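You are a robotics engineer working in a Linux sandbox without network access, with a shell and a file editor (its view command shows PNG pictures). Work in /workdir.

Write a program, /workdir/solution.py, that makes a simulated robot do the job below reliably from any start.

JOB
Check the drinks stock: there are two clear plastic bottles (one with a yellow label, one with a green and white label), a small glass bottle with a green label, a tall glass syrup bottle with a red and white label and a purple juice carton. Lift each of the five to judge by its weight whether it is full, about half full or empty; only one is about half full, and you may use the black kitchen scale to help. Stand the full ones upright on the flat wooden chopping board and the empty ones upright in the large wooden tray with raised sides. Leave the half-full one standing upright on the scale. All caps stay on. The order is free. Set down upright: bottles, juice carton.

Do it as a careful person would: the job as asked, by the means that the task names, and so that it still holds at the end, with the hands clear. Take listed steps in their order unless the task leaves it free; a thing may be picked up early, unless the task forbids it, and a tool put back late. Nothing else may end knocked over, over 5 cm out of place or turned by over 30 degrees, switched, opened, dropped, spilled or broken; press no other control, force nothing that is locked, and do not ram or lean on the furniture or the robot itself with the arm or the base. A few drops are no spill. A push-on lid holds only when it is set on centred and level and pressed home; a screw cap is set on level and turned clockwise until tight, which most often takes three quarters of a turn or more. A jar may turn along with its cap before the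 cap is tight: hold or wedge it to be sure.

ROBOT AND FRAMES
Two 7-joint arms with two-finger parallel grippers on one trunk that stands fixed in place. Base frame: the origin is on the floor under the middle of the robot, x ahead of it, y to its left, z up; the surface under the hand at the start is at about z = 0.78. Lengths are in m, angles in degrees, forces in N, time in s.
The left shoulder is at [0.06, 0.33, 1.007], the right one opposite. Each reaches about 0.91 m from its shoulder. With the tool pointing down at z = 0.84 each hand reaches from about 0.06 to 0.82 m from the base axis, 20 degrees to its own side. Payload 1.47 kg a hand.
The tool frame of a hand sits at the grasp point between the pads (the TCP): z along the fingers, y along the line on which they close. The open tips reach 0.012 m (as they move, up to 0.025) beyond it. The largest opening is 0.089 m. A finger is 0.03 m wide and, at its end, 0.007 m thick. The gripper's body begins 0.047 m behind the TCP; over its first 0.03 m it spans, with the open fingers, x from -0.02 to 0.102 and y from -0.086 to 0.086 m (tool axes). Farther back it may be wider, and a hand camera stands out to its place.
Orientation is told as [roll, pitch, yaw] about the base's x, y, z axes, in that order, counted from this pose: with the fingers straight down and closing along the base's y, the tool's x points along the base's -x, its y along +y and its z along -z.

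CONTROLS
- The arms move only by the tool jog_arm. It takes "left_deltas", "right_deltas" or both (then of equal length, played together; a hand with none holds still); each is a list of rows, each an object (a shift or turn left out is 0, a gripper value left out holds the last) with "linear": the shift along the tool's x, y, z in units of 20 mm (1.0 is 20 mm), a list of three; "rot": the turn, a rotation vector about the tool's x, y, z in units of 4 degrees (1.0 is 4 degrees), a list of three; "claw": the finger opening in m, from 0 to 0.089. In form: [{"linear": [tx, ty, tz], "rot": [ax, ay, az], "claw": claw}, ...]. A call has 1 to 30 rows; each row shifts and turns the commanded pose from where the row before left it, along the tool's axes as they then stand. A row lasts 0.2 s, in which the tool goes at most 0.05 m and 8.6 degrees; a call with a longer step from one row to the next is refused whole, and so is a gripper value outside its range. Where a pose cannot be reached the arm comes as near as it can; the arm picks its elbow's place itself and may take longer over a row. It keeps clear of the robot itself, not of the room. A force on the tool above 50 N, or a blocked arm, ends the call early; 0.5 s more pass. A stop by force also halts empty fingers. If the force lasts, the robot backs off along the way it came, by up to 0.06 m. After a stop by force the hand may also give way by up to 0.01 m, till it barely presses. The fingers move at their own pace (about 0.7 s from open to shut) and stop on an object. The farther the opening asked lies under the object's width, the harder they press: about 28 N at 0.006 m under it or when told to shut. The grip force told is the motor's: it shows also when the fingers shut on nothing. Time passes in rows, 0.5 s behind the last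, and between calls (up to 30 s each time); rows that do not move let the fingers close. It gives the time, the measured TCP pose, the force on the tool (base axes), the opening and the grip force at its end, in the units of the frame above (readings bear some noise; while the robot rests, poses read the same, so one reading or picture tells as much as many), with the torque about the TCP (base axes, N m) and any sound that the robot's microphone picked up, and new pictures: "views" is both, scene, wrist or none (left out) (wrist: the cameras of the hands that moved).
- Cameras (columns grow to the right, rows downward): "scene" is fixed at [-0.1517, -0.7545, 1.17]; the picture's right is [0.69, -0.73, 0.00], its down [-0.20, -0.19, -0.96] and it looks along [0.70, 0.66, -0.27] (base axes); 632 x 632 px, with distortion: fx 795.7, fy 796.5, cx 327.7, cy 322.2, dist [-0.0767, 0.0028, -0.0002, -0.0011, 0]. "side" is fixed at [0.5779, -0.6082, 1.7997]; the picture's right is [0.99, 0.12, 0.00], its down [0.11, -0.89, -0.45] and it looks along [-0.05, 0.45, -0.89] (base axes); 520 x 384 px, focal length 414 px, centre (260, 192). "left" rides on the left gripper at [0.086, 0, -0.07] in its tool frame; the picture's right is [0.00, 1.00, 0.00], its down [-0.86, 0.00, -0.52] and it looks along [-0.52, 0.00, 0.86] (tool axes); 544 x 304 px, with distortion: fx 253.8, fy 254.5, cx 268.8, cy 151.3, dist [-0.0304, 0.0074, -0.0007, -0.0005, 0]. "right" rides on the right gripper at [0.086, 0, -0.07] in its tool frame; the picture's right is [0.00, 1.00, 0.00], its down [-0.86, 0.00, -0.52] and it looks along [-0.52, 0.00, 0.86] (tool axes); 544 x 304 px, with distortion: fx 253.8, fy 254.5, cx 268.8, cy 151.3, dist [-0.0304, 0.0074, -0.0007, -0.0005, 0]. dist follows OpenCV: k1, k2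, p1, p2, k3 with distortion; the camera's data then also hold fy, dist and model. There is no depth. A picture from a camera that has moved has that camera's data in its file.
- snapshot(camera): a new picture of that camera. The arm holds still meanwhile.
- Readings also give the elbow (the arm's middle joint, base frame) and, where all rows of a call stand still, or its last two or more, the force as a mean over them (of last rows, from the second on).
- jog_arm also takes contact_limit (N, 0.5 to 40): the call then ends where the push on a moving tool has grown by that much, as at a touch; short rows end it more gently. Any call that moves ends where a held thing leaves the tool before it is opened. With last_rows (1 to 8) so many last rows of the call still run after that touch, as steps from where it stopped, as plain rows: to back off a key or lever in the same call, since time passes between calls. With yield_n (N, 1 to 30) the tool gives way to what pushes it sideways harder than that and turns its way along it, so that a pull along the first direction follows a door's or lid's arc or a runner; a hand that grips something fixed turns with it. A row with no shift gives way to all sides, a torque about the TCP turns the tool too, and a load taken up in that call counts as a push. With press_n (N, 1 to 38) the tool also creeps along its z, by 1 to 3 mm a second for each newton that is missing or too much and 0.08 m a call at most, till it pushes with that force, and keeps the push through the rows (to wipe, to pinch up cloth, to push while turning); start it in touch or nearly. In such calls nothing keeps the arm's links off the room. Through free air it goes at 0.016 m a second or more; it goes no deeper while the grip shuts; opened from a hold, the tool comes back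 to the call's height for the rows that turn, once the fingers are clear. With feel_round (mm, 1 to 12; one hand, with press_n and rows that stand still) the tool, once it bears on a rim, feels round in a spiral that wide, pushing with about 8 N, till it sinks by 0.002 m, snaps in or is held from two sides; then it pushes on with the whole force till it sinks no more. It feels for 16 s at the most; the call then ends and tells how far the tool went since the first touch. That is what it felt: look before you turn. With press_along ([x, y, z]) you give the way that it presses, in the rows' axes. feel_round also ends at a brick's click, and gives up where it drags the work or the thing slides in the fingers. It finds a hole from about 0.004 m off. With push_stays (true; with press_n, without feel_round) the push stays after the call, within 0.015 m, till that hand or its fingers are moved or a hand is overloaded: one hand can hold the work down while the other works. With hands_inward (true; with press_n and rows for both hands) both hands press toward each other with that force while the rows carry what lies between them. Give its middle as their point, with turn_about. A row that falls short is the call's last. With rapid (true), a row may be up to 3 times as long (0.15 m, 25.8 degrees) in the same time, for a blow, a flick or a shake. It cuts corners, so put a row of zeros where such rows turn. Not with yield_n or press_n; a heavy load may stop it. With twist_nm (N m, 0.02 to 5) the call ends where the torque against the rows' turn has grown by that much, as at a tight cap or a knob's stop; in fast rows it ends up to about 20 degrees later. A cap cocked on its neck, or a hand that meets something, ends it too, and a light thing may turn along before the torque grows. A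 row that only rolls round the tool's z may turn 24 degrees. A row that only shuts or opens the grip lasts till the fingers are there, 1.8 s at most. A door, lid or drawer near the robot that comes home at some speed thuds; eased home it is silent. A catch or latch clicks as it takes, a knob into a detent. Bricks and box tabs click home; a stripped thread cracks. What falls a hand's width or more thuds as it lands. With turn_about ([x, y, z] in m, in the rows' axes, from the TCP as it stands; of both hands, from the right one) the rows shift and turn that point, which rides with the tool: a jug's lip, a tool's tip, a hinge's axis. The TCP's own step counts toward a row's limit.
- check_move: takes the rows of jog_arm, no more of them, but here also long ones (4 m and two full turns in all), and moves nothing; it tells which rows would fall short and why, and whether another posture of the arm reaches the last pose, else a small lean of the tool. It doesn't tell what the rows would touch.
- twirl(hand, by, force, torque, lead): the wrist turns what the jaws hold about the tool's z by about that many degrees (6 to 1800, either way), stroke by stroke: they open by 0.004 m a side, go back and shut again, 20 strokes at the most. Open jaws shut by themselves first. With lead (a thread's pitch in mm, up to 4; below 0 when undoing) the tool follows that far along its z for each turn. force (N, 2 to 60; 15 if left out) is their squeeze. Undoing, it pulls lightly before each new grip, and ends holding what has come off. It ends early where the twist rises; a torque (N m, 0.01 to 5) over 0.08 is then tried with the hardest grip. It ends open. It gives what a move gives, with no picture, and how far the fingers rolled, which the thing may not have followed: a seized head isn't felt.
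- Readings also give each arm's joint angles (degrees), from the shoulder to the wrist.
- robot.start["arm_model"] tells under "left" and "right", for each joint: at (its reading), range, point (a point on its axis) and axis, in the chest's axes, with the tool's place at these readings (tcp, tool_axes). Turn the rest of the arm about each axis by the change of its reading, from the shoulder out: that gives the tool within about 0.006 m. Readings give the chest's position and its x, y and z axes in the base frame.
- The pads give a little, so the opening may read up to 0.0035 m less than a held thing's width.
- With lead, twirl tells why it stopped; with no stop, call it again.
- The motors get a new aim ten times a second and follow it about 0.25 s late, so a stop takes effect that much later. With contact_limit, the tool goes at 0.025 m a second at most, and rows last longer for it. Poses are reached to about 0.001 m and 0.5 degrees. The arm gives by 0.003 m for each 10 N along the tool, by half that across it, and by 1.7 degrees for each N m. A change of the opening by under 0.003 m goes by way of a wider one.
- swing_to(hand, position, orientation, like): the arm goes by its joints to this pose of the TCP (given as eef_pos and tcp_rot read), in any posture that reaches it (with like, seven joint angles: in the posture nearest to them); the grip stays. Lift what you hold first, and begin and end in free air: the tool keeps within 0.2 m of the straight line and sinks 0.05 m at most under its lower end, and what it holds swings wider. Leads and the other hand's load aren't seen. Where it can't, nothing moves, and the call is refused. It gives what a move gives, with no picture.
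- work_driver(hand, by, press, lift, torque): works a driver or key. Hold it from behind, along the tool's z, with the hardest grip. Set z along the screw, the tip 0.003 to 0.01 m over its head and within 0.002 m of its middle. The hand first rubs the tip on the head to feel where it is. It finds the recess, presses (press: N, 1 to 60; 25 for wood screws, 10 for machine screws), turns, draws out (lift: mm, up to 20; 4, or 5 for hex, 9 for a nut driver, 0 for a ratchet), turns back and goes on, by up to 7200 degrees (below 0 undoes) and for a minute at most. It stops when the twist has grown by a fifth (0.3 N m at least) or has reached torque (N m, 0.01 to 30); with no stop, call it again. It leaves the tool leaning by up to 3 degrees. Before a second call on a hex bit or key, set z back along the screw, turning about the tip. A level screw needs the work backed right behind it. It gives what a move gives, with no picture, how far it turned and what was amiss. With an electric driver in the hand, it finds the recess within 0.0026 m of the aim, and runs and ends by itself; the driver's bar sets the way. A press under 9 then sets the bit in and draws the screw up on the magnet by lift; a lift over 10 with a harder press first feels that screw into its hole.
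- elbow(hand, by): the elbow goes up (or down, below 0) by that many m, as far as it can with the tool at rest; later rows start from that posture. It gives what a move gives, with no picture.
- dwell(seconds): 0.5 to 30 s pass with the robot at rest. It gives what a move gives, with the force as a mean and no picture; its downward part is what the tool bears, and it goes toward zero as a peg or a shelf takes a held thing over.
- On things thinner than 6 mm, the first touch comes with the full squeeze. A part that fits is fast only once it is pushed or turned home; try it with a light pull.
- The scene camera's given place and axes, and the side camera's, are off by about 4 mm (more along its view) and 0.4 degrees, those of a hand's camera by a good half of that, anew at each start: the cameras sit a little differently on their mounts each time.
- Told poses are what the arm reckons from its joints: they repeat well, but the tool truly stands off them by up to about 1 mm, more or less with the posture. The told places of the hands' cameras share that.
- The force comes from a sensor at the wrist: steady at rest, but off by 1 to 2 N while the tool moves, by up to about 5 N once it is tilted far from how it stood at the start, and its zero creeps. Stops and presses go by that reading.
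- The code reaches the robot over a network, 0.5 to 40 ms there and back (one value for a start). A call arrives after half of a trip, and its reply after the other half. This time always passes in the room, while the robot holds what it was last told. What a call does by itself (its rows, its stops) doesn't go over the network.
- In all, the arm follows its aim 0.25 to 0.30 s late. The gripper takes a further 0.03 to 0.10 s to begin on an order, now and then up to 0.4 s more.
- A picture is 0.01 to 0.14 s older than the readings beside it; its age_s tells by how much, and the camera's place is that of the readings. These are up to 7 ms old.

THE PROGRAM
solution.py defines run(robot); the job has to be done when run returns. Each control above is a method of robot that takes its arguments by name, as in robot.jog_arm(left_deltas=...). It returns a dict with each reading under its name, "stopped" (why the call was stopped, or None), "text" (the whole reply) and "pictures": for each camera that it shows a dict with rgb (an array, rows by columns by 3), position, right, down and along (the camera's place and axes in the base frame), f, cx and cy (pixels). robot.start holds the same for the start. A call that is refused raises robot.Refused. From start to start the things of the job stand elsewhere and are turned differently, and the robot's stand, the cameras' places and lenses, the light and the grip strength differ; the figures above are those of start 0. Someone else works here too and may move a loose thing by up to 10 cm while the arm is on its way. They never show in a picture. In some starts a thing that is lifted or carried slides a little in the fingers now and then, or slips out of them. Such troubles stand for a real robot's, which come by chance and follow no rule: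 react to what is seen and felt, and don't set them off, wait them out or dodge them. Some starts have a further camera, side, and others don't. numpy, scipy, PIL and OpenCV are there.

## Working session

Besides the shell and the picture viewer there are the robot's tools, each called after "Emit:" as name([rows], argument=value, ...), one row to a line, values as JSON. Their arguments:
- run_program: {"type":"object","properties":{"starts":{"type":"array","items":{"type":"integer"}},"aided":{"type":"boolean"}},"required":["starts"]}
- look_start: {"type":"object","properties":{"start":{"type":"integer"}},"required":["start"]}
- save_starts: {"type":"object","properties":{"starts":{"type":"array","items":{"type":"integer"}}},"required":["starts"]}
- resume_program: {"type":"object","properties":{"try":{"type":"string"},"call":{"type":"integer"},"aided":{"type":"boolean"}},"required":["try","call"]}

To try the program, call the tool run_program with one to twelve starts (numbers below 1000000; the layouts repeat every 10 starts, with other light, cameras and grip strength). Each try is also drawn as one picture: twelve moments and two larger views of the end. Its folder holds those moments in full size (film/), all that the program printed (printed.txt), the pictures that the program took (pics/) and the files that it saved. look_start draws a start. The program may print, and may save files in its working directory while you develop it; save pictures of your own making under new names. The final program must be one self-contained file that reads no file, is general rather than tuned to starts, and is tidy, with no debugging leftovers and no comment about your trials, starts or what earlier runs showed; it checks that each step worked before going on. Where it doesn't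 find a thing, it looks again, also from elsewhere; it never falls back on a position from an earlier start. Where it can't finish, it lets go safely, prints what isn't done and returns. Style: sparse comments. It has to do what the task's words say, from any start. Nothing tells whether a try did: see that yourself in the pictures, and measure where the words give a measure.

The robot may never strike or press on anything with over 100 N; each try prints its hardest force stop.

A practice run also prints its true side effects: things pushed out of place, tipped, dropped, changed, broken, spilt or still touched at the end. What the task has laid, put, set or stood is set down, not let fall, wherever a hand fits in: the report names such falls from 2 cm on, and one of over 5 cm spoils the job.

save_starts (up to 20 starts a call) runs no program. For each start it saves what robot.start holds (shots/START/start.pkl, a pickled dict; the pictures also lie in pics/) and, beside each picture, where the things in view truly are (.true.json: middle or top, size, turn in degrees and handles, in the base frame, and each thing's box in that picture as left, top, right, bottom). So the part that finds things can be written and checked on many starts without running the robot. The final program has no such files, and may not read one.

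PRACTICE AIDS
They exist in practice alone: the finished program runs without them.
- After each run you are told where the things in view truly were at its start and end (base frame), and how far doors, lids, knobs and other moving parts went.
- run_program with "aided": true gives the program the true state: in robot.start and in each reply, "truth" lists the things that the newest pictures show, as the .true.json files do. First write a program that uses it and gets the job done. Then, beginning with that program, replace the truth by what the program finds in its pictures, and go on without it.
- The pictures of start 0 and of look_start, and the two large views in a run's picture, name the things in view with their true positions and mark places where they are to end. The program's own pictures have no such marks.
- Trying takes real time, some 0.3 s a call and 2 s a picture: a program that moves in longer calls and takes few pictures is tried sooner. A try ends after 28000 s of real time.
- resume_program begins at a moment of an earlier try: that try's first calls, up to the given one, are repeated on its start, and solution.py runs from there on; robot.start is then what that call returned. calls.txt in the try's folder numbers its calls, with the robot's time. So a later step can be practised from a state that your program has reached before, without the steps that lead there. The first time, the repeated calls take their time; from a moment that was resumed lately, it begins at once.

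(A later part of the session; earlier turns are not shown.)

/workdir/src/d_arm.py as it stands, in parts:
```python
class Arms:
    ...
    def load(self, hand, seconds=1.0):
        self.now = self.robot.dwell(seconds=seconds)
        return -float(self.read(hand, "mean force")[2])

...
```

Emit:
run_program(starts=[3,4,5,6,7,8,9,10,11,12], aided=true)

```text
start 3: the program ran to its end; ended at 184 s after 83 calls; force stops 0; side effects: none; picture: runs/005_start3/film.png
truly, at the start (base frame, m): soda water bottle middle [0.47, -0.119, 0.886], turned -92.0 degrees; tray top [0.576, -0.365, 0.789], turned 7.0 degrees; lemonade bottle middle [0.6, -0.11, 0.896], turned -90.0 degrees; amber soda bottle middle [0.687, -0.009, 0.862], turned 98.0 degrees; board top [0.459, 0.297, 0.796], turned 103.0 degrees; juice carton middle [0.692, -0.115, 0.896], turned -14.0 degrees; grenadine bottle middle [0.842, -0.046, 0.929], turned 69.0 degrees; kitchen scale pan top [0.488, 0.03, 0.798], turned -90.0 degrees; lid middle [0.47, -0.119, 0.99], turned -92.0 degrees; lid middle [0.6, -0.11, 1.008], turned -90.0 degrees; lid middle [0.692, -0.115, 1.011], turned -14.0 degrees; kitchen scale tare button middle [0.384, -0.025, 0.799], slid to -0.0 (shut 0.0, open 0.002); kitchen scale middle [0.47, 0.03, 0.789], turned -90.0 degrees; wooden tray middle [0.576, -0.365, 0.811], turned 7.0 degrees; wooden board middle [0.459, 0.297, 0.788], turned 103.0 degrees; lid middle [0.842, -0.046, 1.071], turned 69.0 degrees
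truly, at the end (base frame, m): soda water bottle middle [0.498, -0.337, 0.895], turned -119.0 degrees; tray top [0.576, -0.365, 0.789], turned 7.0 degrees; lemonade bottle middle [0.645, -0.317, 0.905], turned -81.0 degrees; amber soda bottle middle [0.474, 0.232, 0.878], turned 126.0 degrees; board top [0.459, 0.297, 0.796], turned 103.0 degrees; juice carton middle [0.443, 0.361, 0.912], turned 61.0 degrees; grenadine bottle middle [0.491, 0.029, 0.947], turned 88.0 degrees; kitchen scale pan top [0.488, 0.03, 0.798], turned -90.0 degrees; lid middle [0.443, 0.361, 1.027], turned 61.0 degrees; lid middle [0.498, -0.337, 0.999], turned -119.0 degrees; lid middle [0.491, 0.029, 1.089], turned 88.0 degrees; lid middle [0.645, -0.317, 1.017], turned -81.0 degrees
truly, parts that move: kitchen scale tare button slides from 0 (shut) to 2 (open) mm: -0 at the start, -0 to -0 on the way, -0 at the end; right table drawer slides from 0 (shut) to 320 (open) mm: 0 at the start, 0 to 0 on the way, 0 at the end; left table drawer slides from 0 (shut) to 320 (open) mm: 0 at the start, 0 to 0 on the way, 0 at the end
.3  0.1 -2.5] load 2.55
  zero -0.18
syrup bottle right [ 0.842 -0.046  1.03  19.96  56.   ] 5.33 t 147.3
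  gap 0.0265 24.0 [-0.3 -0.3  0. ] [  9.2  45.4  14.2  69.5 -28.5  10.8  19.5]
    T grenadine bottle [0.842, -0.046, 0.973] tilt 0 yaw 69.0 [0.824, 1.122]
  W [10.87 10.86] kg 1.108 level 0.52 gap 0.0265 24.1 [ 0.05 -0.06  0.01]
  path scale [[0.842, -0.046, 1.075, 19.96, 56.0], [0.488, 0.03, 1.078, 40.068, 56.0]]
    T grenadine bottle [0.487, 0.031, 0.975] tilt 0 yaw 88.0 [0.826, 1.124]
  gap 0.0265 24.0 [ -0.2  -0.5 -10.9] [ 0.04 -0.05  0.04] [ -7.5 -15.   53.2 132.2  67.    3.1 -53.9]
    T grenadine bottle [0.488, 0.031, 0.975] tilt 0 yaw 88.0 [0.826, 1.124]
  down stopped in row 12 (right hand): the force on the tool changed by as much as was asked; the commanded pose now lies on the row's line, as far along as the tool got dz 0.0014 [-0.5 -1.  -8.2] load 8.74
  zero 0.19
                                                                                                                                                                                                                                                                                                                                                                                                                                                                                                                                                                                                                                                                                                                                                                                                                                                                                                                                                                                                                                                                                                                                                                                                                                                                                                                                                                                                                                                                                                                                                                                                                                                                end

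start 4: the program ran to its end; ended at 185 s after 83 calls; force stops 0; side effects: none; picture: runs/005_start4/film.png
truly, at the start (base frame, m): soda water bottle middle [0.443, -0.175, 0.886], turned -9.0 degrees; tray top [0.553, -0.387, 0.789], turned 0.0 degrees; lemonade bottle middle [0.54, -0.161, 0.896], turned 68.0 degrees; amber soda bottle middle [0.738, -0.05, 0.862], turned 113.0 degrees; board top [0.456, 0.255, 0.796], turned -80.0 degrees; juice carton middle [0.756, -0.16, 0.896], turned -32.0 degrees; grenadine bottle middle [0.863, -0.116, 0.929], turned 169.0 degrees; kitchen scale pan top [0.488, -0.02, 0.798], turned -90.0 degrees; lid middle [0.443, -0.175, 0.99], turned -9.0 degrees; lid middle [0.54, -0.161, 1.008], turned 68.0 degrees; kitchen scale middle [0.47, -0.02, 0.789], turned -90.0 degrees; kitchen scale tare button middle [0.384, -0.075, 0.799], slid to -0.0 (shut 0.0, open 0.002); wooden board middle [0.456, 0.255, 0.788], turned -80.0 degrees; lid middle [0.756, -0.16, 1.011], turned -33.0 degrees
truly, at the end (base frame, m): soda water bottle middle [0.479, -0.346, 0.895], turned -34.0 degrees; tray top [0.553, -0.387, 0.789], turned 0.0 degrees; lemonade bottle middle [0.627, -0.346, 0.905], turned 46.0 degrees; amber soda bottle middle [0.466, 0.188, 0.878], turned 150.0 degrees; board top [0.456, 0.255, 0.796], turned -80.0 degrees; juice carton middle [0.446, 0.32, 0.912], turned -31.0 degrees; grenadine bottle middle [0.487, -0.02, 0.947], turned -166.0 degrees; kitchen scale pan top [0.488, -0.02, 0.798], turned -90.0 degrees; lid middle [0.446, 0.32, 1.027], turned -31.0 degrees; lid middle [0.487, -0.02, 1.089], turned -166.0 degrees; lid middle [0.479, -0.346, 0.999], turned -34.0 degrees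; lid middle [0.627, -0.346, 1.017], turned 46.0 degrees
truly, parts that move: kitchen scale tare button slides from 0 (shut) to 2 (open) mm: -0 at the start, -0 to -0 on the way, -0 at the end; right table drawer slides from 0 (shut) to 320 (open) mm: 0 at the start, 0 to 0 on the way, 0 at the end; left table drawer slides from 0 (shut) to 320 (open) mm: 0 at the start, 0 to 0 on the way, 0 at the end
.6  0.1 -1.4] load 2.23
  zero -0.25
syrup bottle right [ 0.863 -0.116  1.03  14.923 56.   ] 5.32 t 147.9
  gap 0.0271 27.8 [-1.1 -0.1  0.1] [18.6 44.2 -4.6 71.2  9.4  8.6 -6.4]
    T grenadine bottle [0.863, -0.116, 0.975] tilt 0 yaw 169.0 [0.826, 1.125]
  W [10.75 10.79] kg 1.098 level 0.51 gap 0.0271 28.4 [ 0.03 -0.03  0.06]
  path scale [[0.863, -0.116, 1.075, 14.923, 56.0], [0.488, -0.02, 1.078, 35.916, 56.0]]
    T grenadine bottle [0.487, -0.02, 0.972] tilt 1 yaw -166.0 [0.822, 1.121]
  gap 0.0269 28.7 [ -0.7  -0.8 -10.6] [ 0.   -0.07  0.02] [ 27.  -16.9  13.9 143.2  30.7  -2.6 -24.7]
    T grenadine bottle [0.487, -0.02, 0.972] tilt 1 yaw -166.0 [0.822, 1.121]
  down stopped in row 12 (right hand): the force on the tool changed by as much as was asked; the commanded pose now lies on the row's line, as far along as the tool got dz 0.0046 [-0.3 -0.2 -7.6] load 8.29
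  zero 0.07
                                                                                                                                                                                                                                                                                                                                                                                                                                                                                                                                                                                                                                                                                                                                                                                                                                                                                                                                                                                                                                                                                                                                                                                                                                                                                                                                                                                                                                                                                                                                                                                                                                                                end

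start 5: the program ran to its end; ended at 209 s after 88 calls; force stops 0; side effects: none; picture: runs/005_start5/film.png
truly, at the start (base frame, m): soda water bottle middle [0.392, -0.112, 0.886], turned -43.0 degrees; tray top [0.545, -0.33, 0.789], turned 0.0 degrees; lemonade bottle middle [0.505, -0.115, 0.896], turned 73.0 degrees; amber soda bottle middle [0.678, -0.008, 0.862], turned -61.0 degrees; board top [0.428, 0.343, 0.796], turned 77.0 degrees; juice carton middle [0.701, -0.108, 0.896], turned -2.0 degrees; grenadine bottle middle [0.774, -0.006, 0.929], turned 72.0 degrees; kitchen scale pan top [0.438, 0.03, 0.798], turned -90.0 degrees; lid middle [0.392, -0.112, 0.99], turned -43.0 degrees; lid middle [0.505, -0.115, 1.008], turned 73.0 degrees; lid middle [0.701, -0.108, 1.011], turned -2.0 degrees; kitchen scale tare button middle [0.334, -0.025, 0.799], slid to -0.0 (shut 0.0, open 0.002); kitchen scale middle [0.42, 0.03, 0.789], turned -90.0 degrees; wooden board middle [0.428, 0.343, 0.788], turned 77.0 degrees; wooden tray middle [0.545, -0.33, 0.811], turned 0.0 degrees; lid middle [0.774, -0.006, 1.071], turned 72.0 degrees
truly, at the end (base frame, m): soda water bottle middle [0.621, -0.368, 0.895], turned -65.0 degrees; tray top [0.545, -0.33, 0.789], turned 0.0 degrees; lemonade bottle middle [0.47, -0.289, 0.905], turned 61.0 degrees; amber soda bottle middle [0.467, 0.406, 0.878], turned -81.0 degrees; board top [0.428, 0.343, 0.796], turned 77.0 degrees; juice carton middle [0.415, 0.283, 0.912], turned 60.0 degrees; grenadine bottle middle [0.461, -0.008, 0.947], turned 85.0 degrees; kitchen scale pan top [0.438, 0.03, 0.798], turned -90.0 degrees; lid middle [0.415, 0.283, 1.027], turned 60.0 degrees; lid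 middle [0.47, -0.289, 1.017], turned 61.0 degrees; lid middle [0.461, -0.008, 1.089], turned 85.0 degrees; lid middle [0.621, -0.368, 0.999], turned -65.0 degrees
truly, parts that move: kitchen scale tare button slides from 0 (shut) to 2 (open) mm: -0 at the start, -0 to -0 on the way, -0 at the end; left table drawer slides from 0 (shut) to 320 (open) mm: 0 at the start, 0 to 0 on the way, 0 at the end
.03  24.408 56.   ] 5.3 t 167.2
  gap 0.0265 25.8 [-0.2 -1.2  0.3] [ 17.1  34.1   7.1  87.7 -18.2   2.6  14.2]
    T grenadine bottle [0.77, -0.006, 0.962] tilt 1 yaw 71.0 [0.813, 1.112]
  W [10.93 10.91] kg 1.113 level 0.53 gap 0.026 25.2 [ 0.07 -0.06  0.04]
  path scale [[0.774, -0.006, 1.075, 24.408, 56.0], [0.438, 0.03, 1.078, 43.603, 56.0]]
    T grenadine bottle [0.435, 0.03, 0.967] tilt 1 yaw 90.0 [0.817, 1.116]
  gap 0.026 26.1 [ -0.1  -0.4 -10.8] [ 0.07 -0.05  0.03] [ 11.1 -20.9  38.7 139.2  65.4   3.9 -51.9]
    T grenadine bottle [0.435, 0.03, 0.967] tilt 1 yaw 90.0 [0.818, 1.116]
  down stopped in row 9 (right hand): the force on the tool changed by as much as was asked; the commanded pose now lies on the row's line, as far along as the tool got dz 0.0114 [-0.3 -0.4 -9.6] load 10.23
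  zero -2.17
  MOVED grenadine bottle [0.438 0.03 ] [ 0.461 -0.008] yaw 72.0 85.0 t 206.1
                                                                                                                                                                                                                                                                                                                                                                                                                                                                                                                                                                                                                                                                                                                                                                                                                                                                                                                                                                                                                                                                                                                                                                                                                                                                                                                                                                                                                                                                                                                                                                                                                                                                end

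start 6: the program ran to its end; ended at 219 s after 95 calls; force stops 0; side effects: none; picture: runs/005_start6/film.png
truly, at the start (base frame, m): soda water bottle middle [0.424, -0.068, 0.886], turned -126.0 degrees; tray top [0.545, -0.28, 0.789], turned 0.0 degrees; lemonade bottle middle [0.595, -0.048, 0.896], turned -45.0 degrees; amber soda bottle middle [0.701, 0.043, 0.862], turned -122.0 degrees; board top [0.42, 0.33, 0.796], turned -90.0 degrees; juice carton middle [0.69, -0.05, 0.896], turned -90.0 degrees; grenadine bottle middle [0.804, -0.052, 0.929], turned -31.0 degrees; kitchen scale pan top [0.438, 0.08, 0.798], turned -90.0 degrees; lid middle [0.424, -0.068, 0.99], turned -126.0 degrees; lid middle [0.595, -0.048, 1.008], turned -45.0 degrees; lid middle [0.69, -0.05, 1.011], turned -90.0 degrees; kitchen scale middle [0.42, 0.08, 0.789], turned -90.0 degrees; kitchen scale tare button middle [0.334, 0.025, 0.799], slid to -0.0 (shut 0.0, open 0.002); wooden board middle [0.42, 0.33, 0.788], turned -90.0 degrees; wooden tray middle [0.545, -0.28, 0.811], turned 0.0 degrees
truly, at the end (base frame, m): soda water bottle middle [0.469, -0.239, 0.895], turned -133.0 degrees; tray top [0.545, -0.28, 0.789], turned 0.0 degrees; lemonade bottle middle [0.62, -0.242, 0.905], turned -33.0 degrees; amber soda bottle middle [0.392, 0.401, 0.878], turned -117.0 degrees; board top [0.42, 0.33, 0.796], turned -90.0 degrees; juice carton middle [0.42, 0.264, 0.912], turned -31.0 degrees; grenadine bottle middle [0.44, 0.078, 0.947], turned -38.0 degrees; kitchen scale pan top [0.438, 0.08, 0.798], turned -90.0 degrees; lid middle [0.44, 0.078, 1.089], turned -38.0 degrees; lid middle [0.42, 0.264, 1.027], turned -31.0 degrees; lid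 middle [0.469, -0.239, 0.999], turned -133.0 degrees; lid middle [0.62, -0.242, 1.017], turned -33.0 degrees
truly, parts that move: kitchen scale tare button slides from 0 (shut) to 2 (open) mm: -0 at the start, -0 to -0 on the way, -0 at the end; right table drawer slides from 0 (shut) to 320 (open) mm: 0 at the start, 0 to 0 on the way, 0 at the end; left table drawer slides from 0 (shut) to 320 (open) mm: 0 at the start, 0 to 0 on the way, 0 at the end
.4  1.  -3.6] load 2.82
  zero -0.19
syrup bottle left [  0.804  -0.052   1.03  -27.178  56.   ] 1.97 t 181.5
  gap 0.0272 27.7 [ 1.2  2.6 -1.7] [30.6 45.3 -4.5 69.   9.4 10.  -6.5]
    T grenadine bottle [0.804, -0.055, 0.973] tilt 0 yaw -31.0 [0.824, 1.122]
  W [10.71 10.75] kg 1.094 level 0.51 gap 0.0272 27.7 [-0.29 -0.23 -0.22]
  path scale [[0.804, -0.052, 1.075, -27.178, 56.0], [0.438, 0.08, 1.078, -33.48, 56.0]]
    T grenadine bottle [0.438, 0.078, 0.975] tilt 0 yaw -37.0 [0.825, 1.124]
  gap 0.0272 27.6 [  0.7   1.8 -13.4] [-0.33 -0.18 -0.23] [ 32.  -34.1   2.3 158.1   3.1   0.1  -1.7]
    T grenadine bottle [0.438, 0.078, 0.975] tilt 0 yaw -37.0 [0.825, 1.124]
  down stopped in row 12 (left hand): the force on the tool changed by as much as was asked; the commanded pose now lies on the row's line, as far along as the tool got dz 0.0008 [ 1.1  1.4 -9.2] load 7.09
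  zero 0.1
                                                                                                                                                                                                                                                                                                                                                                                                                                                                                                                                                                                                                                                                                                                                                                                                                                                                                                                                                                                                                                                                                                                                                                                                                                                                                                                                                                                                                                                                                                                                                                                                                                                                end

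start 7: the program ran to its end; ended at 189 s after 83 calls; force stops 0; side effects: none; picture: runs/005_start7/film.png
truly, at the start (base frame, m): soda water bottle middle [0.347, -0.131, 0.886], turned 0.0 degrees; tray top [0.545, -0.33, 0.789], turned 0.0 degrees; lemonade bottle middle [0.534, -0.117, 0.896], turned 178.0 degrees; amber soda bottle middle [0.588, -0.012, 0.862], turned 30.0 degrees; board top [0.406, 0.32, 0.796], turned -80.0 degrees; juice carton middle [0.679, -0.025, 0.896], turned -173.0 degrees; grenadine bottle middle [0.811, -0.095, 0.929], turned 124.0 degrees; kitchen scale pan top [0.438, 0.03, 0.798], turned -90.0 degrees; lid middle [0.347, -0.131, 0.99], turned 0.0 degrees; lid middle [0.534, -0.117, 1.008], turned 178.0 degrees; kitchen scale middle [0.42, 0.03, 0.789], turned -90.0 degrees; kitchen scale tare button middle [0.334, -0.025, 0.799], slid to -0.0 (shut 0.0, open 0.002); lid middle [0.679, -0.025, 1.011], turned -173.0 degrees; wooden board middle [0.406, 0.32, 0.788], turned -80.0 degrees; wooden tray middle [0.545, -0.33, 0.811], turned 0.0 degrees
truly, at the end (base frame, m): soda water bottle middle [0.62, -0.369, 0.895], turned -39.0 degrees; tray top [0.545, -0.33, 0.789], turned 0.0 degrees; lemonade bottle middle [0.47, -0.289, 0.905], turned 159.0 degrees; amber soda bottle middle [0.419, 0.254, 0.878], turned 58.0 degrees; board top [0.406, 0.32, 0.796], turned -80.0 degrees; juice carton middle [0.395, 0.383, 0.912], turned -115.0 degrees; grenadine bottle middle [0.439, 0.031, 0.947], turned 149.0 degrees; kitchen scale pan top [0.438, 0.03, 0.798], turned -90.0 degrees; lid middle [0.395, 0.383, 1.027], turned -115.0 degrees; lid middle [0.47, -0.289, 1.017], turned 159.0 degrees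; lid middle [0.439, 0.031, 1.089], turned 149.0 degrees; lid middle [0.62, -0.369, 0.999], turned -39.0 degrees
truly, parts that move: kitchen scale tare button slides from 0 (shut) to 2 (open) mm: -0 at the start, -0 to -0 on the way, -0 at the end; right table drawer slides from 0 (shut) to 320 (open) mm: 0 at the start, 0 to 0 on the way, 0 at the end
-0.0006 [ 0.4 -0.3  0.4] load -0.36
  zero 0.5
syrup bottle right [ 0.811 -0.095  1.03  17.376 56.   ] 5.3 t 152.5
  gap 0.0265 25.6 [ 0.5 -0.2  0.1] [14.1 34.3  3.3 87.6 -7.7  2.3  5.7]
    T grenadine bottle [0.811, -0.095, 0.974] tilt 0 yaw 124.0 [0.825, 1.124]
  W [10.8  10.69] kg 1.095 level 0.51 gap 0.0265 25.9 [0.   0.09 0.04]
  path scale [[0.811, -0.095, 1.075, 17.376, 56.0], [0.438, 0.03, 1.078, 43.603, 56.0]]
    T grenadine bottle [0.439, 0.033, 0.973] tilt 1 yaw 148.0 [0.823, 1.122]
  gap 0.0259 25.5 [  0.6  -0.4 -10.7] [0.   0.06 0.07] [ 12.3 -20.4  38.1 139.4  64.7   2.6 -51.5]
    T grenadine bottle [0.439, 0.032, 0.972] tilt 1 yaw 148.0 [0.823, 1.122]
  down stopped in row 12 (right hand): the force on the tool changed by as much as was asked; the commanded pose now lies on the row's line, as far along as the tool got dz 0.0053 [ 0.9 -0.5 -9.2] load 9.21
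  zero 0.24
                                                                                                                                                                                                                                                                                                                                                                                                                                                                                                                                                                                                                                                                                                                                                                                                                                                                                                                                                                                                                                                                                                                                                                                                                                                                                                                                                                                                                                                                                                                                                                                                                                                                end

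start 8: the program ran to its end; ended at 184 s after 82 calls; force stops 0; side effects: none; picture: runs/005_start8/film.png
truly, at the start (base frame, m): soda water bottle middle [0.429, -0.106, 0.886], turned 87.0 degrees; tray top [0.568, -0.374, 0.789], turned 177.0 degrees; lemonade bottle middle [0.558, -0.113, 0.896], turned -118.0 degrees; amber soda bottle middle [0.703, 0.0, 0.862], turned 169.0 degrees; board top [0.42, 0.28, 0.796], turned -90.0 degrees; juice carton middle [0.652, -0.125, 0.896], turned 88.0 degrees; grenadine bottle middle [0.773, -0.15, 0.929], turned 98.0 degrees; kitchen scale pan top [0.438, 0.03, 0.798], turned -90.0 degrees; lid middle [0.429, -0.106, 0.99], turned 87.0 degrees; lid middle [0.558, -0.113, 1.008], turned -118.0 degrees; lid middle [0.652, -0.125, 1.011], turned 88.0 degrees; wooden tray middle [0.568, -0.374, 0.811], turned 177.0 degrees; kitchen scale middle [0.42, 0.03, 0.789], turned -90.0 degrees; kitchen scale tare button middle [0.334, -0.025, 0.799], slid to -0.0 (shut 0.0, open 0.002); wooden board middle [0.42, 0.28, 0.788], turned -90.0 degrees; lid middle [0.773, -0.15, 1.071], turned 98.0 degrees
truly, at the end (base frame, m): soda water bottle middle [0.494, -0.331, 0.895], turned 55.0 degrees; tray top [0.568, -0.374, 0.789], turned 177.0 degrees; lemonade bottle middle [0.643, -0.339, 0.905], turned -112.0 degrees; amber soda bottle middle [0.421, 0.215, 0.878], turned -162.0 degrees; board top [0.42, 0.28, 0.796], turned -90.0 degrees; juice carton middle [0.421, 0.344, 0.912], turned 153.0 degrees; grenadine bottle middle [0.439, 0.032, 0.947], turned 127.0 degrees; kitchen scale pan top [0.438, 0.03, 0.798], turned -90.0 degrees; lid middle [0.421, 0.344, 1.027], turned 153.0 degrees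; lid middle [0.494, -0.331, 0.999], turned 55.0 degrees; lid middle [0.439, 0.032, 1.089], turned 127.0 degrees; lid middle [0.643, -0.339, 1.017], turned -112.0 degrees
truly, parts that move: kitchen scale tare button slides from 0 (shut) to 2 (open) mm: -0 at the start, -0 to -0 on the way, -0 at the end; right table drawer slides from 0 (shut) to 320 (open) mm: 0 at the start, 0 to 0 on the way, 0 at the end
[ 0.8  0.3 -2.5] load 2.99
  zero 0.3
syrup bottle right [ 0.773 -0.15   1.03  14.169 56.   ] 5.33 t 147.7
  gap 0.0269 28.2 [0.6 0.6 0.4] [  9.3  24.5   2.9 102.4 -18.3  -3.1  15.9]
    T grenadine bottle [0.774, -0.149, 0.973] tilt 0 yaw 98.0 [0.824, 1.122]
  W [10.88 10.75] kg 1.102 level 0.52 gap 0.0269 28.0 [-0.06  0.11 -0.05]
  path scale [[0.773, -0.15, 1.075, 14.169, 56.0], [0.438, 0.03, 1.078, 43.603, 56.0]]
    T grenadine bottle [0.439, 0.031, 0.976] tilt 0 yaw 127.0 [0.827, 1.126]
  gap 0.0269 27.7 [  0.6   0.9 -10.8] [-0.12  0.14 -0.02] [ -2.1 -25.5  49.6 137.7  76.7   9.9 -59.8]
    T grenadine bottle [0.439, 0.031, 0.976] tilt 0 yaw 127.0 [0.827, 1.126]
  down stopped in row 13 (right hand): the force on the tool changed by as much as was asked; the commanded pose now lies on the row's line, as far along as the tool got dz 0.0012 [ 0.8 -0.1 -8.4] load 9.24
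  zero 0.02
                                                                                                                                                                                                                                                                                                                                                                                                                                                                                                                                                                                                                                                                                                                                                                                                                                                                                                                                                                                                                                                                                                                                                                                                                                                                                                                                                                                                                                                                                                                                                                                                                                                                end

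start 9: the program ran to its end; ended at 213 s after 87 calls; force stops 0; side effects: none; picture: runs/005_start9/film.png
truly, at the start (base frame, m): soda water bottle middle [0.282, -0.169, 0.886], turned -78.0 degrees; tray top [0.495, -0.38, 0.789], turned 0.0 degrees; lemonade bottle middle [0.54, -0.161, 0.896], turned 75.0 degrees; amber soda bottle middle [0.626, -0.051, 0.862], turned 145.0 degrees; board top [0.374, 0.289, 0.796], turned -81.0 degrees; juice carton middle [0.716, -0.176, 0.896], turned 93.0 degrees; grenadine bottle middle [0.762, -0.066, 0.929], turned -112.0 degrees; kitchen scale pan top [0.388, -0.02, 0.798], turned -90.0 degrees; lid middle [0.282, -0.169, 0.99], turned -78.0 degrees; lid middle [0.54, -0.161, 1.008], turned 75.0 degrees; wooden tray middle [0.495, -0.38, 0.811], turned 0.0 degrees; kitchen scale middle [0.37, -0.02, 0.789], turned -90.0 degrees; kitchen scale tare button middle [0.284, -0.075, 0.799], slid to -0.0 (shut 0.0, open 0.002); lid middle [0.716, -0.176, 1.011], turned 93.0 degrees; wooden board middle [0.374, 0.289, 0.788], turned -81.0 degrees; teaspoon middle [0.673, 0.199, 0.845], turned -105.0 degrees
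truly, at the end (base frame, m): soda water bottle middle [0.42, -0.339, 0.895], turned -73.0 degrees; tray top [0.495, -0.38, 0.789], turned 0.0 degrees; lemonade bottle middle [0.569, -0.34, 0.905], turned 54.0 degrees; amber soda bottle middle [0.362, 0.353, 0.878], turned -175.0 degrees; board top [0.374, 0.289, 0.796], turned -81.0 degrees; juice carton middle [0.386, 0.224, 0.912], turned 150.0 degrees; grenadine bottle middle [0.389, -0.021, 0.947], turned -128.0 degrees; kitchen scale pan top [0.388, -0.02, 0.798], turned -90.0 degrees; lid middle [0.386, 0.224, 1.027], turned 150.0 degrees; lid middle [0.42, -0.339, 0.999], turned -73.0 degrees; lid middle [0.569, -0.34, 1.017], turned 54.0 degrees; lid middle [0.389, -0.021, 1.089], turned -128.0 degrees
truly, parts that move: kitchen scale tare button slides from 0 (shut) to 2 (open) mm: -0 at the start, -0 to -0 on the way, -0 at the end; right table drawer slides from 0 (shut) to 320 (open) mm: 0 at the start, 0 to 0 on the way, 0 at the end; left table drawer slides from 0 (shut) to 320 (open) mm: 0 at the start, 0 to 0 on the way, 0 at the end
 -1.6] load 2.39
  zero 0.02
syrup bottle left [  0.762  -0.066   1.03  -29.427  56.   ] 5.3 t 168.1
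  gap 0.0267 24.2 [0.2 0.7 0.6] [ 25.   38.1   4.7  80.9 -11.4   5.4   8.7]
    T grenadine bottle [0.764, -0.067, 0.973] tilt 1 yaw -112.0 [0.824, 1.123]
  W [10.93 10.97] kg 1.116 level 0.53 gap 0.0267 24.0 [0.09 0.03 0.01]
  path scale [[0.762, -0.066, 1.075, -29.427, 56.0], [0.388, -0.02, 1.078, -46.859, 56.0]]
    T grenadine bottle [0.387, -0.023, 0.975] tilt 0 yaw -128.0 [0.826, 1.124]
  gap 0.0267 24.5 [  0.    0.1 -10.3] [ 0.09  0.02 -0.04] [ 20.2 -30.2  33.5 147.   68.    6.8 -52.3]
    T grenadine bottle [0.387, -0.023, 0.975] tilt 0 yaw -128.0 [0.826, 1.124]
  down stopped in row 12 (left hand): the force on the tool changed by as much as was asked; the commanded pose now lies on the row's line, as far along as the tool got dz 0.0011 [-0.6 -0.3 -9.3] load 9.63
  zero 0.15
                                                                                                                                                                                                                                                                                                                                                                                                                                                                                                                                                                                                                                                                                                                                                                                                                                                                                                                                                                                                                                                                                                                                                                                                                                                                                                                                                                                                                                                                                                                                                                                                                                                                end

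start 10: the program ran to its end; ended at 184 s after 82 calls; force stops 0; side effects: none; picture: runs/005_start10/film.png
truly, at the start (base frame, m): soda water bottle middle [0.401, -0.114, 0.886], turned 114.0 degrees; tray top [0.545, -0.33, 0.789], turned 0.0 degrees; lemonade bottle middle [0.55, -0.11, 0.896], turned -90.0 degrees; amber soda bottle middle [0.61, 0.0, 0.862], turned -90.0 degrees; board top [0.404, 0.301, 0.796], turned 3.0 degrees; juice carton middle [0.648, -0.095, 0.896], turned 41.0 degrees; grenadine bottle middle [0.821, -0.098, 0.929], turned 98.0 degrees; kitchen scale pan top [0.438, 0.03, 0.798], turned -90.0 degrees; lid middle [0.401, -0.114, 0.99], turned 114.0 degrees; lid middle [0.55, -0.11, 1.008], turned -90.0 degrees; lid middle [0.648, -0.095, 1.011], turned 41.0 degrees; kitchen scale middle [0.42, 0.03, 0.789], turned -90.0 degrees; kitchen scale tare button middle [0.334, -0.025, 0.799], slid to -0.0 (shut 0.0, open 0.002); wooden board middle [0.404, 0.301, 0.788], turned 3.0 degrees
truly, at the end (base frame, m): soda water bottle middle [0.622, -0.369, 0.895], turned 78.0 degrees; tray top [0.545, -0.33, 0.789], turned 0.0 degrees; lemonade bottle middle [0.47, -0.289, 0.905], turned -108.0 degrees; amber soda bottle middle [0.335, 0.273, 0.878], turned -55.0 degrees; board top [0.404, 0.301, 0.796], turned 3.0 degrees; juice carton middle [0.466, 0.305, 0.912], turned 57.0 degrees; grenadine bottle middle [0.439, 0.028, 0.947], turned 124.0 degrees; kitchen scale pan top [0.438, 0.03, 0.798], turned -90.0 degrees; lid middle [0.466, 0.305, 1.027], turned 57.0 degrees; lid middle [0.47, -0.289, 1.017], turned -108.0 degrees; lid middle [0.439, 0.028, 1.089], turned 124.0 degrees; lid middle [0.622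, -0.369, 0.999], turned 78.0 degrees
truly, parts that move: kitchen scale tare button slides from 0 (shut) to 2 (open) mm: -0 at the start, -0 to -0 on the way, -0 at the end; right table drawer slides from 0 (shut) to 320 (open) mm: 0 at the start, 0 to 0 on the way, 0 at the end
01 [-0.9  0.6 -2.2] load 3.34
  zero 0.6
syrup bottle right [ 0.821 -0.098  1.03  16.954 56.   ] 5.3 t 145.7
  gap 0.0268 22.0 [ 0.  -0.3  1.1] [19.4 36.  -2.5 84.8  6.4  3.  -5. ]
    T grenadine bottle [0.821, -0.098, 0.972] tilt 0 yaw 98.0 [0.823, 1.121]
  W [10.67 10.76] kg 1.092 level 0.51 gap 0.0268 21.6 [-0.09  0.13 -0.08]
  path scale [[0.821, -0.098, 1.075, 16.954, 56.0], [0.438, 0.03, 1.078, 43.603, 56.0]]
    T grenadine bottle [0.436, 0.028, 0.977] tilt 0 yaw 125.0 [0.828, 1.126]
  gap 0.0268 21.7 [ -0.5   0.7 -10.4] [-0.08 -0.03 -0.11] [ 22.7 -19.6  27.6 141.4  55.6   1.1 -45.3]
    T grenadine bottle [0.436, 0.028, 0.977] tilt 0 yaw 125.0 [0.828, 1.126]
  down stopped in row 13 (right hand): the force on the tool changed by as much as was asked; the commanded pose now lies on the row's line, as far along as the tool got dz 0.0018 [-0.1  1.6 -9.2] load 10.28
  zero 0.69
                                                                                                                                                                                                                                                                                                                                                                                                                                                                                                                                                                                                                                                                                                                                                                                                                                                                                                                                                                                                                                                                                                                                                                                                                                                                    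                                                                                                                                                                                                                                                                                                                                                                                            end

start 11: the program ran to its end; ended at 195 s after 85 calls; force stops 0; side effects: none; picture: runs/005_start11/film.png
truly, at the start (base frame, m): soda water bottle middle [0.484, -0.112, 0.886], turned 56.0 degrees; tray top [0.595, -0.33, 0.789], turned 0.0 degrees; lemonade bottle middle [0.6, -0.11, 0.896], turned -90.0 degrees; amber soda bottle middle [0.684, -0.014, 0.862], turned 84.0 degrees; board top [0.476, 0.309, 0.796], turned 95.0 degrees; juice carton middle [0.842, -0.002, 0.896], turned 98.0 degrees; grenadine bottle middle [0.851, -0.106, 0.929], turned -75.0 degrees; kitchen scale pan top [0.488, 0.03, 0.798], turned -90.0 degrees; lid middle [0.484, -0.112, 0.99], turned 56.0 degrees; lid middle [0.6, -0.11, 1.008], turned -90.0 degrees; kitchen scale tare button middle [0.384, -0.025, 0.799], slid to -0.0 (shut 0.0, open 0.002); kitchen scale middle [0.47, 0.03, 0.789], turned -90.0 degrees; wooden board middle [0.476, 0.309, 0.788], turned 95.0 degrees; wooden tray middle [0.595, -0.33, 0.811], turned 0.0 degrees
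truly, at the end (base frame, m): soda water bottle middle [0.521, -0.291, 0.895], turned 48.0 degrees; tray top [0.595, -0.33, 0.789], turned 0.0 degrees; lemonade bottle middle [0.67, -0.289, 0.905], turned -109.0 degrees; amber soda bottle middle [0.481, 0.242, 0.878], turned 116.0 degrees; board top [0.476, 0.309, 0.796], turned 95.0 degrees; juice carton middle [0.473, 0.374, 0.912], turned 150.0 degrees; grenadine bottle middle [0.489, 0.032, 0.947], turned -81.0 degrees; kitchen scale pan top [0.488, 0.03, 0.798], turned -90.0 degrees; lid middle [0.473, 0.374, 1.027], turned 150.0 degrees; lid middle [0.521, -0.291, 0.999], turned 48.0 degrees; lid middle [0.489, 0.032, 1.089], turned -81.0 degrees; lid middle [0.67, -0.289, 1.017], turned -109.0 degrees
truly, parts that move: kitchen scale tare button slides from 0 (shut) to 2 (open) mm: -0 at the start, -0 to -0 on the way, -0 at the end; right table drawer slides from 0 (shut) to 320 (open) mm: 0 at the start, 0 to 0 on the way, 0 at the end
2  0.986  8.    56.   ] 4.58 t 155.2
  gap 0.0675 27.6 [-0.3 -0.5 -0.8] [-131.7  -60.1  138.2   62.    32.8   14.5    5.9]
    T juice carton [0.843, -0.002, 0.942] tilt 0 yaw 98.0 [0.825, 1.058]
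  W [3.1  3.12] kg 0.317 level 1.03 gap 0.0675 27.1 [ 0.05 -0.07  0.08]
  path board [[0.842, -0.002, 1.031, 8.0, 56.0], [0.575, 0.125, 1.176, 41.46, 56.0], [0.575, 0.275, 1.176, 49.594, 56.0], [0.47, 0.375, 1.032, 59.796, 56.0]]
    T juice carton [0.472, 0.375, 0.94] tilt 1 yaw 149.0 [0.823, 1.057]
  gap 0.0675 27.6 [ 0.  -0.1 -3.4] [ 0.07 -0.06  0.01] [-102.   -43.4  156.7   74.1   44.1   11.4  -30.1]
    T juice carton [0.472, 0.375, 0.939] tilt 0 yaw 149.0 [0.823, 1.056]
  down stopped in row 12 (right hand): the force on the tool changed by as much as was asked; the commanded pose now lies on the row's line, as far along as the tool got dz 0.0026 [ 0.3  0.1 -1.9] load 1.9
  zero -0.53
                                                                                                                                                                                                                                                                                                                                                                                                                                                                                                                                                                                                                                                                                                                                                                                                                                                                                                                                                                                                                                                                                                                                                                                                                                                                                                                                                                                                                                                                                                                                                                                                                                                                end

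start 12: the program ran to its end; ended at 215 s after 88 calls; force stops 0; side effects: none; picture: runs/005_start12/film.png
truly, at the start (base frame, m): soda water bottle middle [0.42, -0.06, 0.886], turned -90.0 degrees; tray top [0.528, -0.303, 0.789], turned -177.0 degrees; lemonade bottle middle [0.585, -0.055, 0.896], turned 175.0 degrees; amber soda bottle middle [0.566, 0.212, 0.862], turned 75.0 degrees; board top [0.471, 0.398, 0.796], turned -1.0 degrees; juice carton middle [0.735, -0.039, 0.896], turned 63.0 degrees; grenadine bottle middle [0.841, 0.035, 0.929], turned -22.0 degrees; kitchen scale pan top [0.488, 0.08, 0.798], turned -90.0 degrees; lid middle [0.42, -0.06, 0.99], turned -90.0 degrees; lid middle [0.585, -0.055, 1.008], turned 175.0 degrees; kitchen scale tare button middle [0.384, 0.025, 0.799], slid to -0.0 (shut 0.0, open 0.002); lid middle [0.735, -0.039, 1.011], turned 63.0 degrees; kitchen scale middle [0.47, 0.08, 0.789], turned -90.0 degrees; wooden board middle [0.471, 0.398, 0.788], turned -1.0 degrees; wooden tray middle [0.528, -0.303, 0.811], turned -177.0 degrees
truly, at the end (base frame, m): soda water bottle middle [0.452, -0.268, 0.895], turned -99.0 degrees; tray top [0.528, -0.303, 0.789], turned -177.0 degrees; lemonade bottle middle [0.601, -0.259, 0.905], turned 155.0 degrees; amber soda bottle middle [0.403, 0.4, 0.878], turned 92.0 degrees; board top [0.471, 0.398, 0.796], turned -1.0 degrees; juice carton middle [0.538, 0.398, 0.912], turned 98.0 degrees; grenadine bottle middle [0.49, 0.078, 0.947], turned -33.0 degrees; kitchen scale pan top [0.488, 0.08, 0.798], turned -90.0 degrees; lid middle [0.49, 0.078, 1.089], turned -33.0 degrees; lid middle [0.452, -0.268, 0.999], turned -99.0 degrees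; lid middle [0.538, 0.398, 1.027], turned 98.0 degrees; lid middle [0.601, -0.259, 1.017], turned 155.0 degrees
truly, parts that move: kitchen scale tare button slides from 0 (shut) to 2 (open) mm: -0 at the start, -0 to -0 on the way, -0 at the end; right table drawer slides from 0 (shut) to 320 (open) mm: 0 at the start, 0 to 0 on the way, 0 at the end; left table drawer slides from 0 (shut) to 320 (open) mm: 0 at the start, 0 to 0 on the way, 0 at the end
1 [0.9 0.  1. ] load -0.14
  zero 0.31
syrup bottle left [  0.841   0.035   1.03  -20.693  56.   ] 5.3 t 173.2
  gap 0.0272 28.7 [ 0.6 -0.4 -0.1] [ 27.4  45.5  -8.9  69.2  16.8  10.  -11.2]
    T grenadine bottle [0.841, 0.034, 0.974] tilt 0 yaw -22.0 [0.825, 1.123]
  W [10.85 10.84] kg 1.106 level 0.52 gap 0.0272 27.7 [0.03 0.01 0.04]
  path scale [[0.841, 0.035, 1.075, -20.693, 56.0], [0.488, 0.08, 1.078, -30.29, 56.0]]
    T grenadine bottle [0.487, 0.081, 0.976] tilt 0 yaw -32.0 [0.827, 1.125]
  gap 0.0272 27.8 [  0.5  -0.7 -10.6] [0.06 0.05 0.05] [ 27.3 -24.3   5.9 150.6  16.4  -2.2 -13.2]
    T grenadine bottle [0.487, 0.081, 0.976] tilt 0 yaw -32.0 [0.827, 1.125]
  down stopped in row 12 (left hand): the force on the tool changed by as much as was asked; the commanded pose now lies on the row's line, as far along as the tool got dz 0.0002 [ 1.  -0.4 -7.6] load 7.74
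  zero 0.0
                                                                                                                                                                                                                                                                                                                                                                                                                                                                                                                                                                                                                                                                                                                                                                                                                                                                                                                                                                                                                                                                                                                                                                                                                                                                                                                                                                                                                                                                                                                                                                                                                                                                end
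```

```bash
cd /workdir/runs; for d in 005_*; do echo "=== $d"; grep -E "MOVED|STOP|off|no path|no grasp|Error" $d/printed.txt | cut -c1-260; grep "  W " $d/printed.txt | awk '{for(i=1;i<=NF;i++) if($i=="kg") printf "%s ",$(i+1)}'; echo; done
```

```text
=== 005_start10
0.043 0.041 0.3 0.353 1.092 
=== 005_start11
0.032 0.033 0.337 1.091 0.317 
=== 005_start12
0.046 0.33 0.326 0.049 1.106 
=== 005_start3
0.065 0.052 0.32 0.323 1.108 
=== 005_start4
0.037 0.049 0.339 0.36 1.098 
=== 005_start5
  MOVED grenadine bottle [0.438 0.03 ] [ 0.461 -0.008] yaw 72.0 85.0 t 206.1
0.041 0.054 0.338 0.353 1.113 
=== 005_start6
0.032 0.037 0.32 0.003 0.365 1.094 
=== 005_start7
0.07 0.309 0.39 0.07 1.095 
=== 005_start8
0.045 0.036 0.343 0.356 1.102 
=== 005_start9
0.055 0.35 0.038 0.346 1.116 
```

```bash
cd /workdir; cat > logv.py <<'E'
import pickle,sys,glob,os,json,numpy as np,cv2
def loadlog(d,pics=True):
    log=pickle.load(open(f'{d}/log.pkl','rb'))
    if pics:
        files={}
        for f in sorted(glob.glob(f'{d}/pics/*.png')):
            im=cv2.imread(f)[:,:,::-1]; files[int(im.astype(np.int64).sum())]=(f,im)
        for n,k,e in log:
            for c,p in e['pictures'].items():
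                p['file'],p['rgb']=files.get(p['sum'],(None,None))
    return log
if __name__=='__main__':
    d,t0,t1,h=sys.argv[1],float(sys.argv[2]),float(sys.argv[3]),sys.argv[4]
    for i,(n,k,e) in enumerate(loadlog(d)):
        if 't' in e and t0<=e['t']<=t1:
            print(i,n,e['t'],e[h+'_eef_pos'],e[h+'_tcp_rot'],'F',e[h+'_contact_force'],'M',e[h+'_moment'],e[h+'_finger_gap'],e[h+'_gripper_force'],[os.path.basename(p['file'] or '') for p in e['pictures'].values()],(e['stopped'] or '')[:110],[x for x in e if 'sound' in x or 'hear' in x])
E
python3 logv.py runs/005_start5 170 210 right; grep -n -A7 "small glass" runs/005_start6/printed.txt | cut -c1-170 | head -12; python3 logv.py runs/005_start6 115 145 left; tail -14 runs/005_start5/calls.txt | head -3
```

```text
72 jog_arm 172.5 [0.3595, -0.559, 1.3002] [0.2, 29.9, 179.8] F [-0.4, -0.3, 0.0] M [0.06, -0.05, 0.01] 0.0887 0.1 ['095_left.png']  []
73 jog_arm 178.3 [0.747, -0.0184, 1.1605] [-0.2, 56.0, -155.6] F [-0.3, -0.8, 0.1] M [0.08, -0.04, 0.04] 0.0887 0.1 ['096_right.png']  []
74 jog_arm 179.7 [0.7533, -0.0158, 1.1252] [0.4, 55.8, -155.5] F [-0.4, -0.6, 0.2] M [0.07, -0.02, 0.03] 0.0887 0.1 ['098_right.png']  []
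75 jog_arm 182.4 [0.7746, -0.0058, 1.0306] [-0.4, 56.0, -155.7] F [-0.5, -0.5, 0.2] M [0.05, -0.03, 0.02] 0.0887 0.1 ['099_right.png']  []
76 dwell 184.0 [0.7745, -0.0058, 1.031] [-0.4, 56.0, -155.7] F [-0.3, -0.3, 0.2] M [0.03, -0.02, 0.01] 0.0887 0.0 []  []
77 jog_arm 185.5 [0.7746, -0.0061, 1.031] [-0.5, 56.0, -155.8] F [-0.2, -1.2, 0.3] M [0.06, 0.0, 0.02] 0.0265 25.8 []  []
78 jog_arm 188.2 [0.7732, -0.0051, 1.0744] [0.2, 56.0, -155.2] F [-0.1, -0.4, -10.6] M [0.07, -0.08, 0.04] 0.026 25.9 ['102_right.png']  []
79 dwell 189.8 [0.7733, -0.0053, 1.0743] [0.2, 56.0, -155.2] F [-0.3, -0.6, -10.7] M [0.07, -0.07, 0.04] 0.026 26.0 []  []
80 dwell 191.3 [0.7733, -0.0053, 1.0743] [0.2, 56.0, -155.2] F [-0.1, -0.6, -10.7] M [0.07, -0.06, 0.04] 0.026 25.2 []  []
81 jog_arm 196.6 [0.4383, 0.0317, 1.0792] [-0.5, 55.9, -137.2] F [-0.1, -0.4, -10.8] M [0.07, -0.05, 0.03] 0.026 26.1 ['106_right.png']  []
83 jog_arm 199.1 [0.4381, 0.0308, 1.0594] [0.1, 56.2, -136.7] F [-0.3, -0.4, -9.6] M [0.07, 0.04, 0.03] 0.026 26.0 [] stopped in row 9 (right hand): the force on the tool changed by as much as was asked; the commanded pose now l []
84 dwell 200.1 [0.4381, 0.0307, 1.0594] [0.3, 56.2, -136.5] F [-0.4, -0.5, -9.9] M [0.07, 0.01, 0.03] 0.026 26.2 []  []
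85 jog_arm 202.5 [0.4385, 0.0312, 1.0574] [0.7, 56.5, -135.9] F [0.7, -1.2, 0.9] M [0.04, 0.01, 0.06] 0.0887 0.3 []  []
86 dwell 204.0 [0.4388, 0.0305, 1.0569] [0.7, 56.4, -135.9] F [0.5, -1.3, 2.5] M [-0.01, 0.02, 0.07] 0.0887 0.1 []  []
87 jog_arm 206.1 [0.4162, 0.0096, 1.1604] [-0.1, 56.2, -136.6] F [-0.2, -0.6, 0.2] M [0.04, -0.04, 0.03] 0.0887 0.0 ['113_right.png']  []
88 jog_arm 209.1 [0.4026, -0.2189, 1.2895] [0.2, 30.2, -167.0] F [-0.4, -0.3, -0.1] M [0.05, -0.06, 0.02] 0.0887 0.0 ['114_right.png', '114_left.png']  []
31:small glass bottle left [  0.701   0.043   0.935 -24.12   30.   ] 0.59 t 121.1
32-  gap 0.0295 28.7 [0.9 1.1 0.2] [28.1 28.6 -4.7 95.6  5.7 25.9 -4.2]
33-    T amber soda bottle [0.702, 0.044, 0.862] tilt 0 yaw -123.0 [0.78, 0.945]
34-  W [0.02 0.04] kg 0.003 level -0.8 gap 0.0 22.9 [-0.17 -0.07 -0.08]
35:small glass bottle left [  0.702   0.044   0.935 -24.012  30.   ] 0.59 t 150.5
36-  gap 0.0295 28.2 [ 0.5  1.2 -1.6] [29.6 29.  -6.4 95.1  6.2 26.1 -4.2]
37-    T amber soda bottle [0.701, 0.044, 0.907] tilt 0 yaw -123.0 [0.825, 0.99]
38-  W [3.64 3.52] kg 0.365 level 1.05 gap 0.0295 28.4 [-0.15 -0.06 -0.06]
39-  path board [[0.702, 0.044, 0.98, -24.012, 30.0], [0.475, 0.15, 1.02, -23.448, 30.0], [0.475, 0.2, 1.02, -17.393, 30.0], [0.5, 0.25, 1.02, -10.305, 30.0], [0.5, 0.325
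40-    T amber soda bottle [0.391, 0.399, 0.892] tilt 1 yaw -117.0 [0.809, 0.975]
41-  gap 0.03 27.6 [ 0.4  0.6 -4.5] [-0.11 -0.05 -0.05] [ 12.6 -52.7 -33.  161.5 -15.2  40.6 -23.5]
42-    T amber soda bottle [0.391, 0.399, 0.892] tilt 1 yaw -117.0 [0.809, 0.975]
49 dwell 115.9 [0.3608, 0.5597, 1.3003] [-0.1, 30.3, 179.8] F [0.2, 0.9, -1.4] M [-0.13, -0.07, -0.05] 0.0887 0.0 []  []
50 jog_arm 117.0 [0.3608, 0.5596, 1.3003] [-0.1, 30.3, 179.8] F [0.2, 0.9, -1.5] M [-0.12, -0.09, -0.06] 0.0887 0.1 []  []
51 dwell 118.6 [0.3608, 0.5596, 1.3003] [-0.1, 30.3, 179.8] F [0.3, 0.9, -1.2] M [-0.12, -0.05, -0.06] 0.0887 0.0 []  []
52 jog_arm 121.1 [0.3608, 0.5596, 1.3003] [-0.1, 30.3, 179.8] F [0.0, 1.0, -1.2] M [-0.14, -0.08, -0.07] 0.0887 0.0 ['070_right.png']  []
53 jog_arm 125.1 [0.3609, 0.5597, 1.3003] [-0.1, 30.3, 179.8] F [-0.2, 1.0, -2.0] M [-0.14, -0.18, -0.08] 0.0887 0.0 []  []
54 jog_arm 128.6 [0.3608, 0.5597, 1.3003] [-0.1, 30.3, 179.8] F [0.4, 1.2, -1.4] M [-0.16, -0.07, -0.09] 0.0887 0.1 ['073_right.png']  []
55 jog_arm 133.8 [0.6729, 0.0542, 1.1604] [-0.2, 30.1, 155.8] F [0.8, 1.5, -1.9] M [-0.25, -0.03, -0.11] 0.0887 0.1 ['074_left.png']  []
56 jog_arm 136.6 [0.6944, 0.0456, 0.9906] [-0.2, 30.1, 155.9] F [0.2, 1.0, -1.3] M [-0.18, -0.06, -0.08] 0.0887 0.0 ['076_left.png']  []
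57 jog_arm 138.5 [0.7006, 0.043, 0.9351] [0.2, 29.7, 156.1] F [0.4, 1.3, -1.3] M [-0.2, -0.05, -0.09] 0.0887 0.0 ['077_left.png']  []
58 dwell 140.1 [0.7007, 0.0432, 0.9355] [0.2, 29.7, 156.1] F [0.6, 1.1, -1.5] M [-0.18, -0.03, -0.1] 0.0887 0.1 []  []
59 jog_arm 141.6 [0.7008, 0.0434, 0.9356] [0.4, 30.0, 155.7] F [0.9, 1.1, 0.2] M [-0.24, -0.04, -0.09] 0.0295 28.7 []  []
60 jog_arm 143.6 [0.7013, 0.0424, 0.9804] [-0.1, 30.0, 155.9] F [0.2, 1.0, -1.7] M [-0.18, -0.1, -0.08] 0.0 23.0 ['081_left.png']  []
75 182.4 s jog_arm
76 184.0 s dwell
77 185.5 s jog_arm
```

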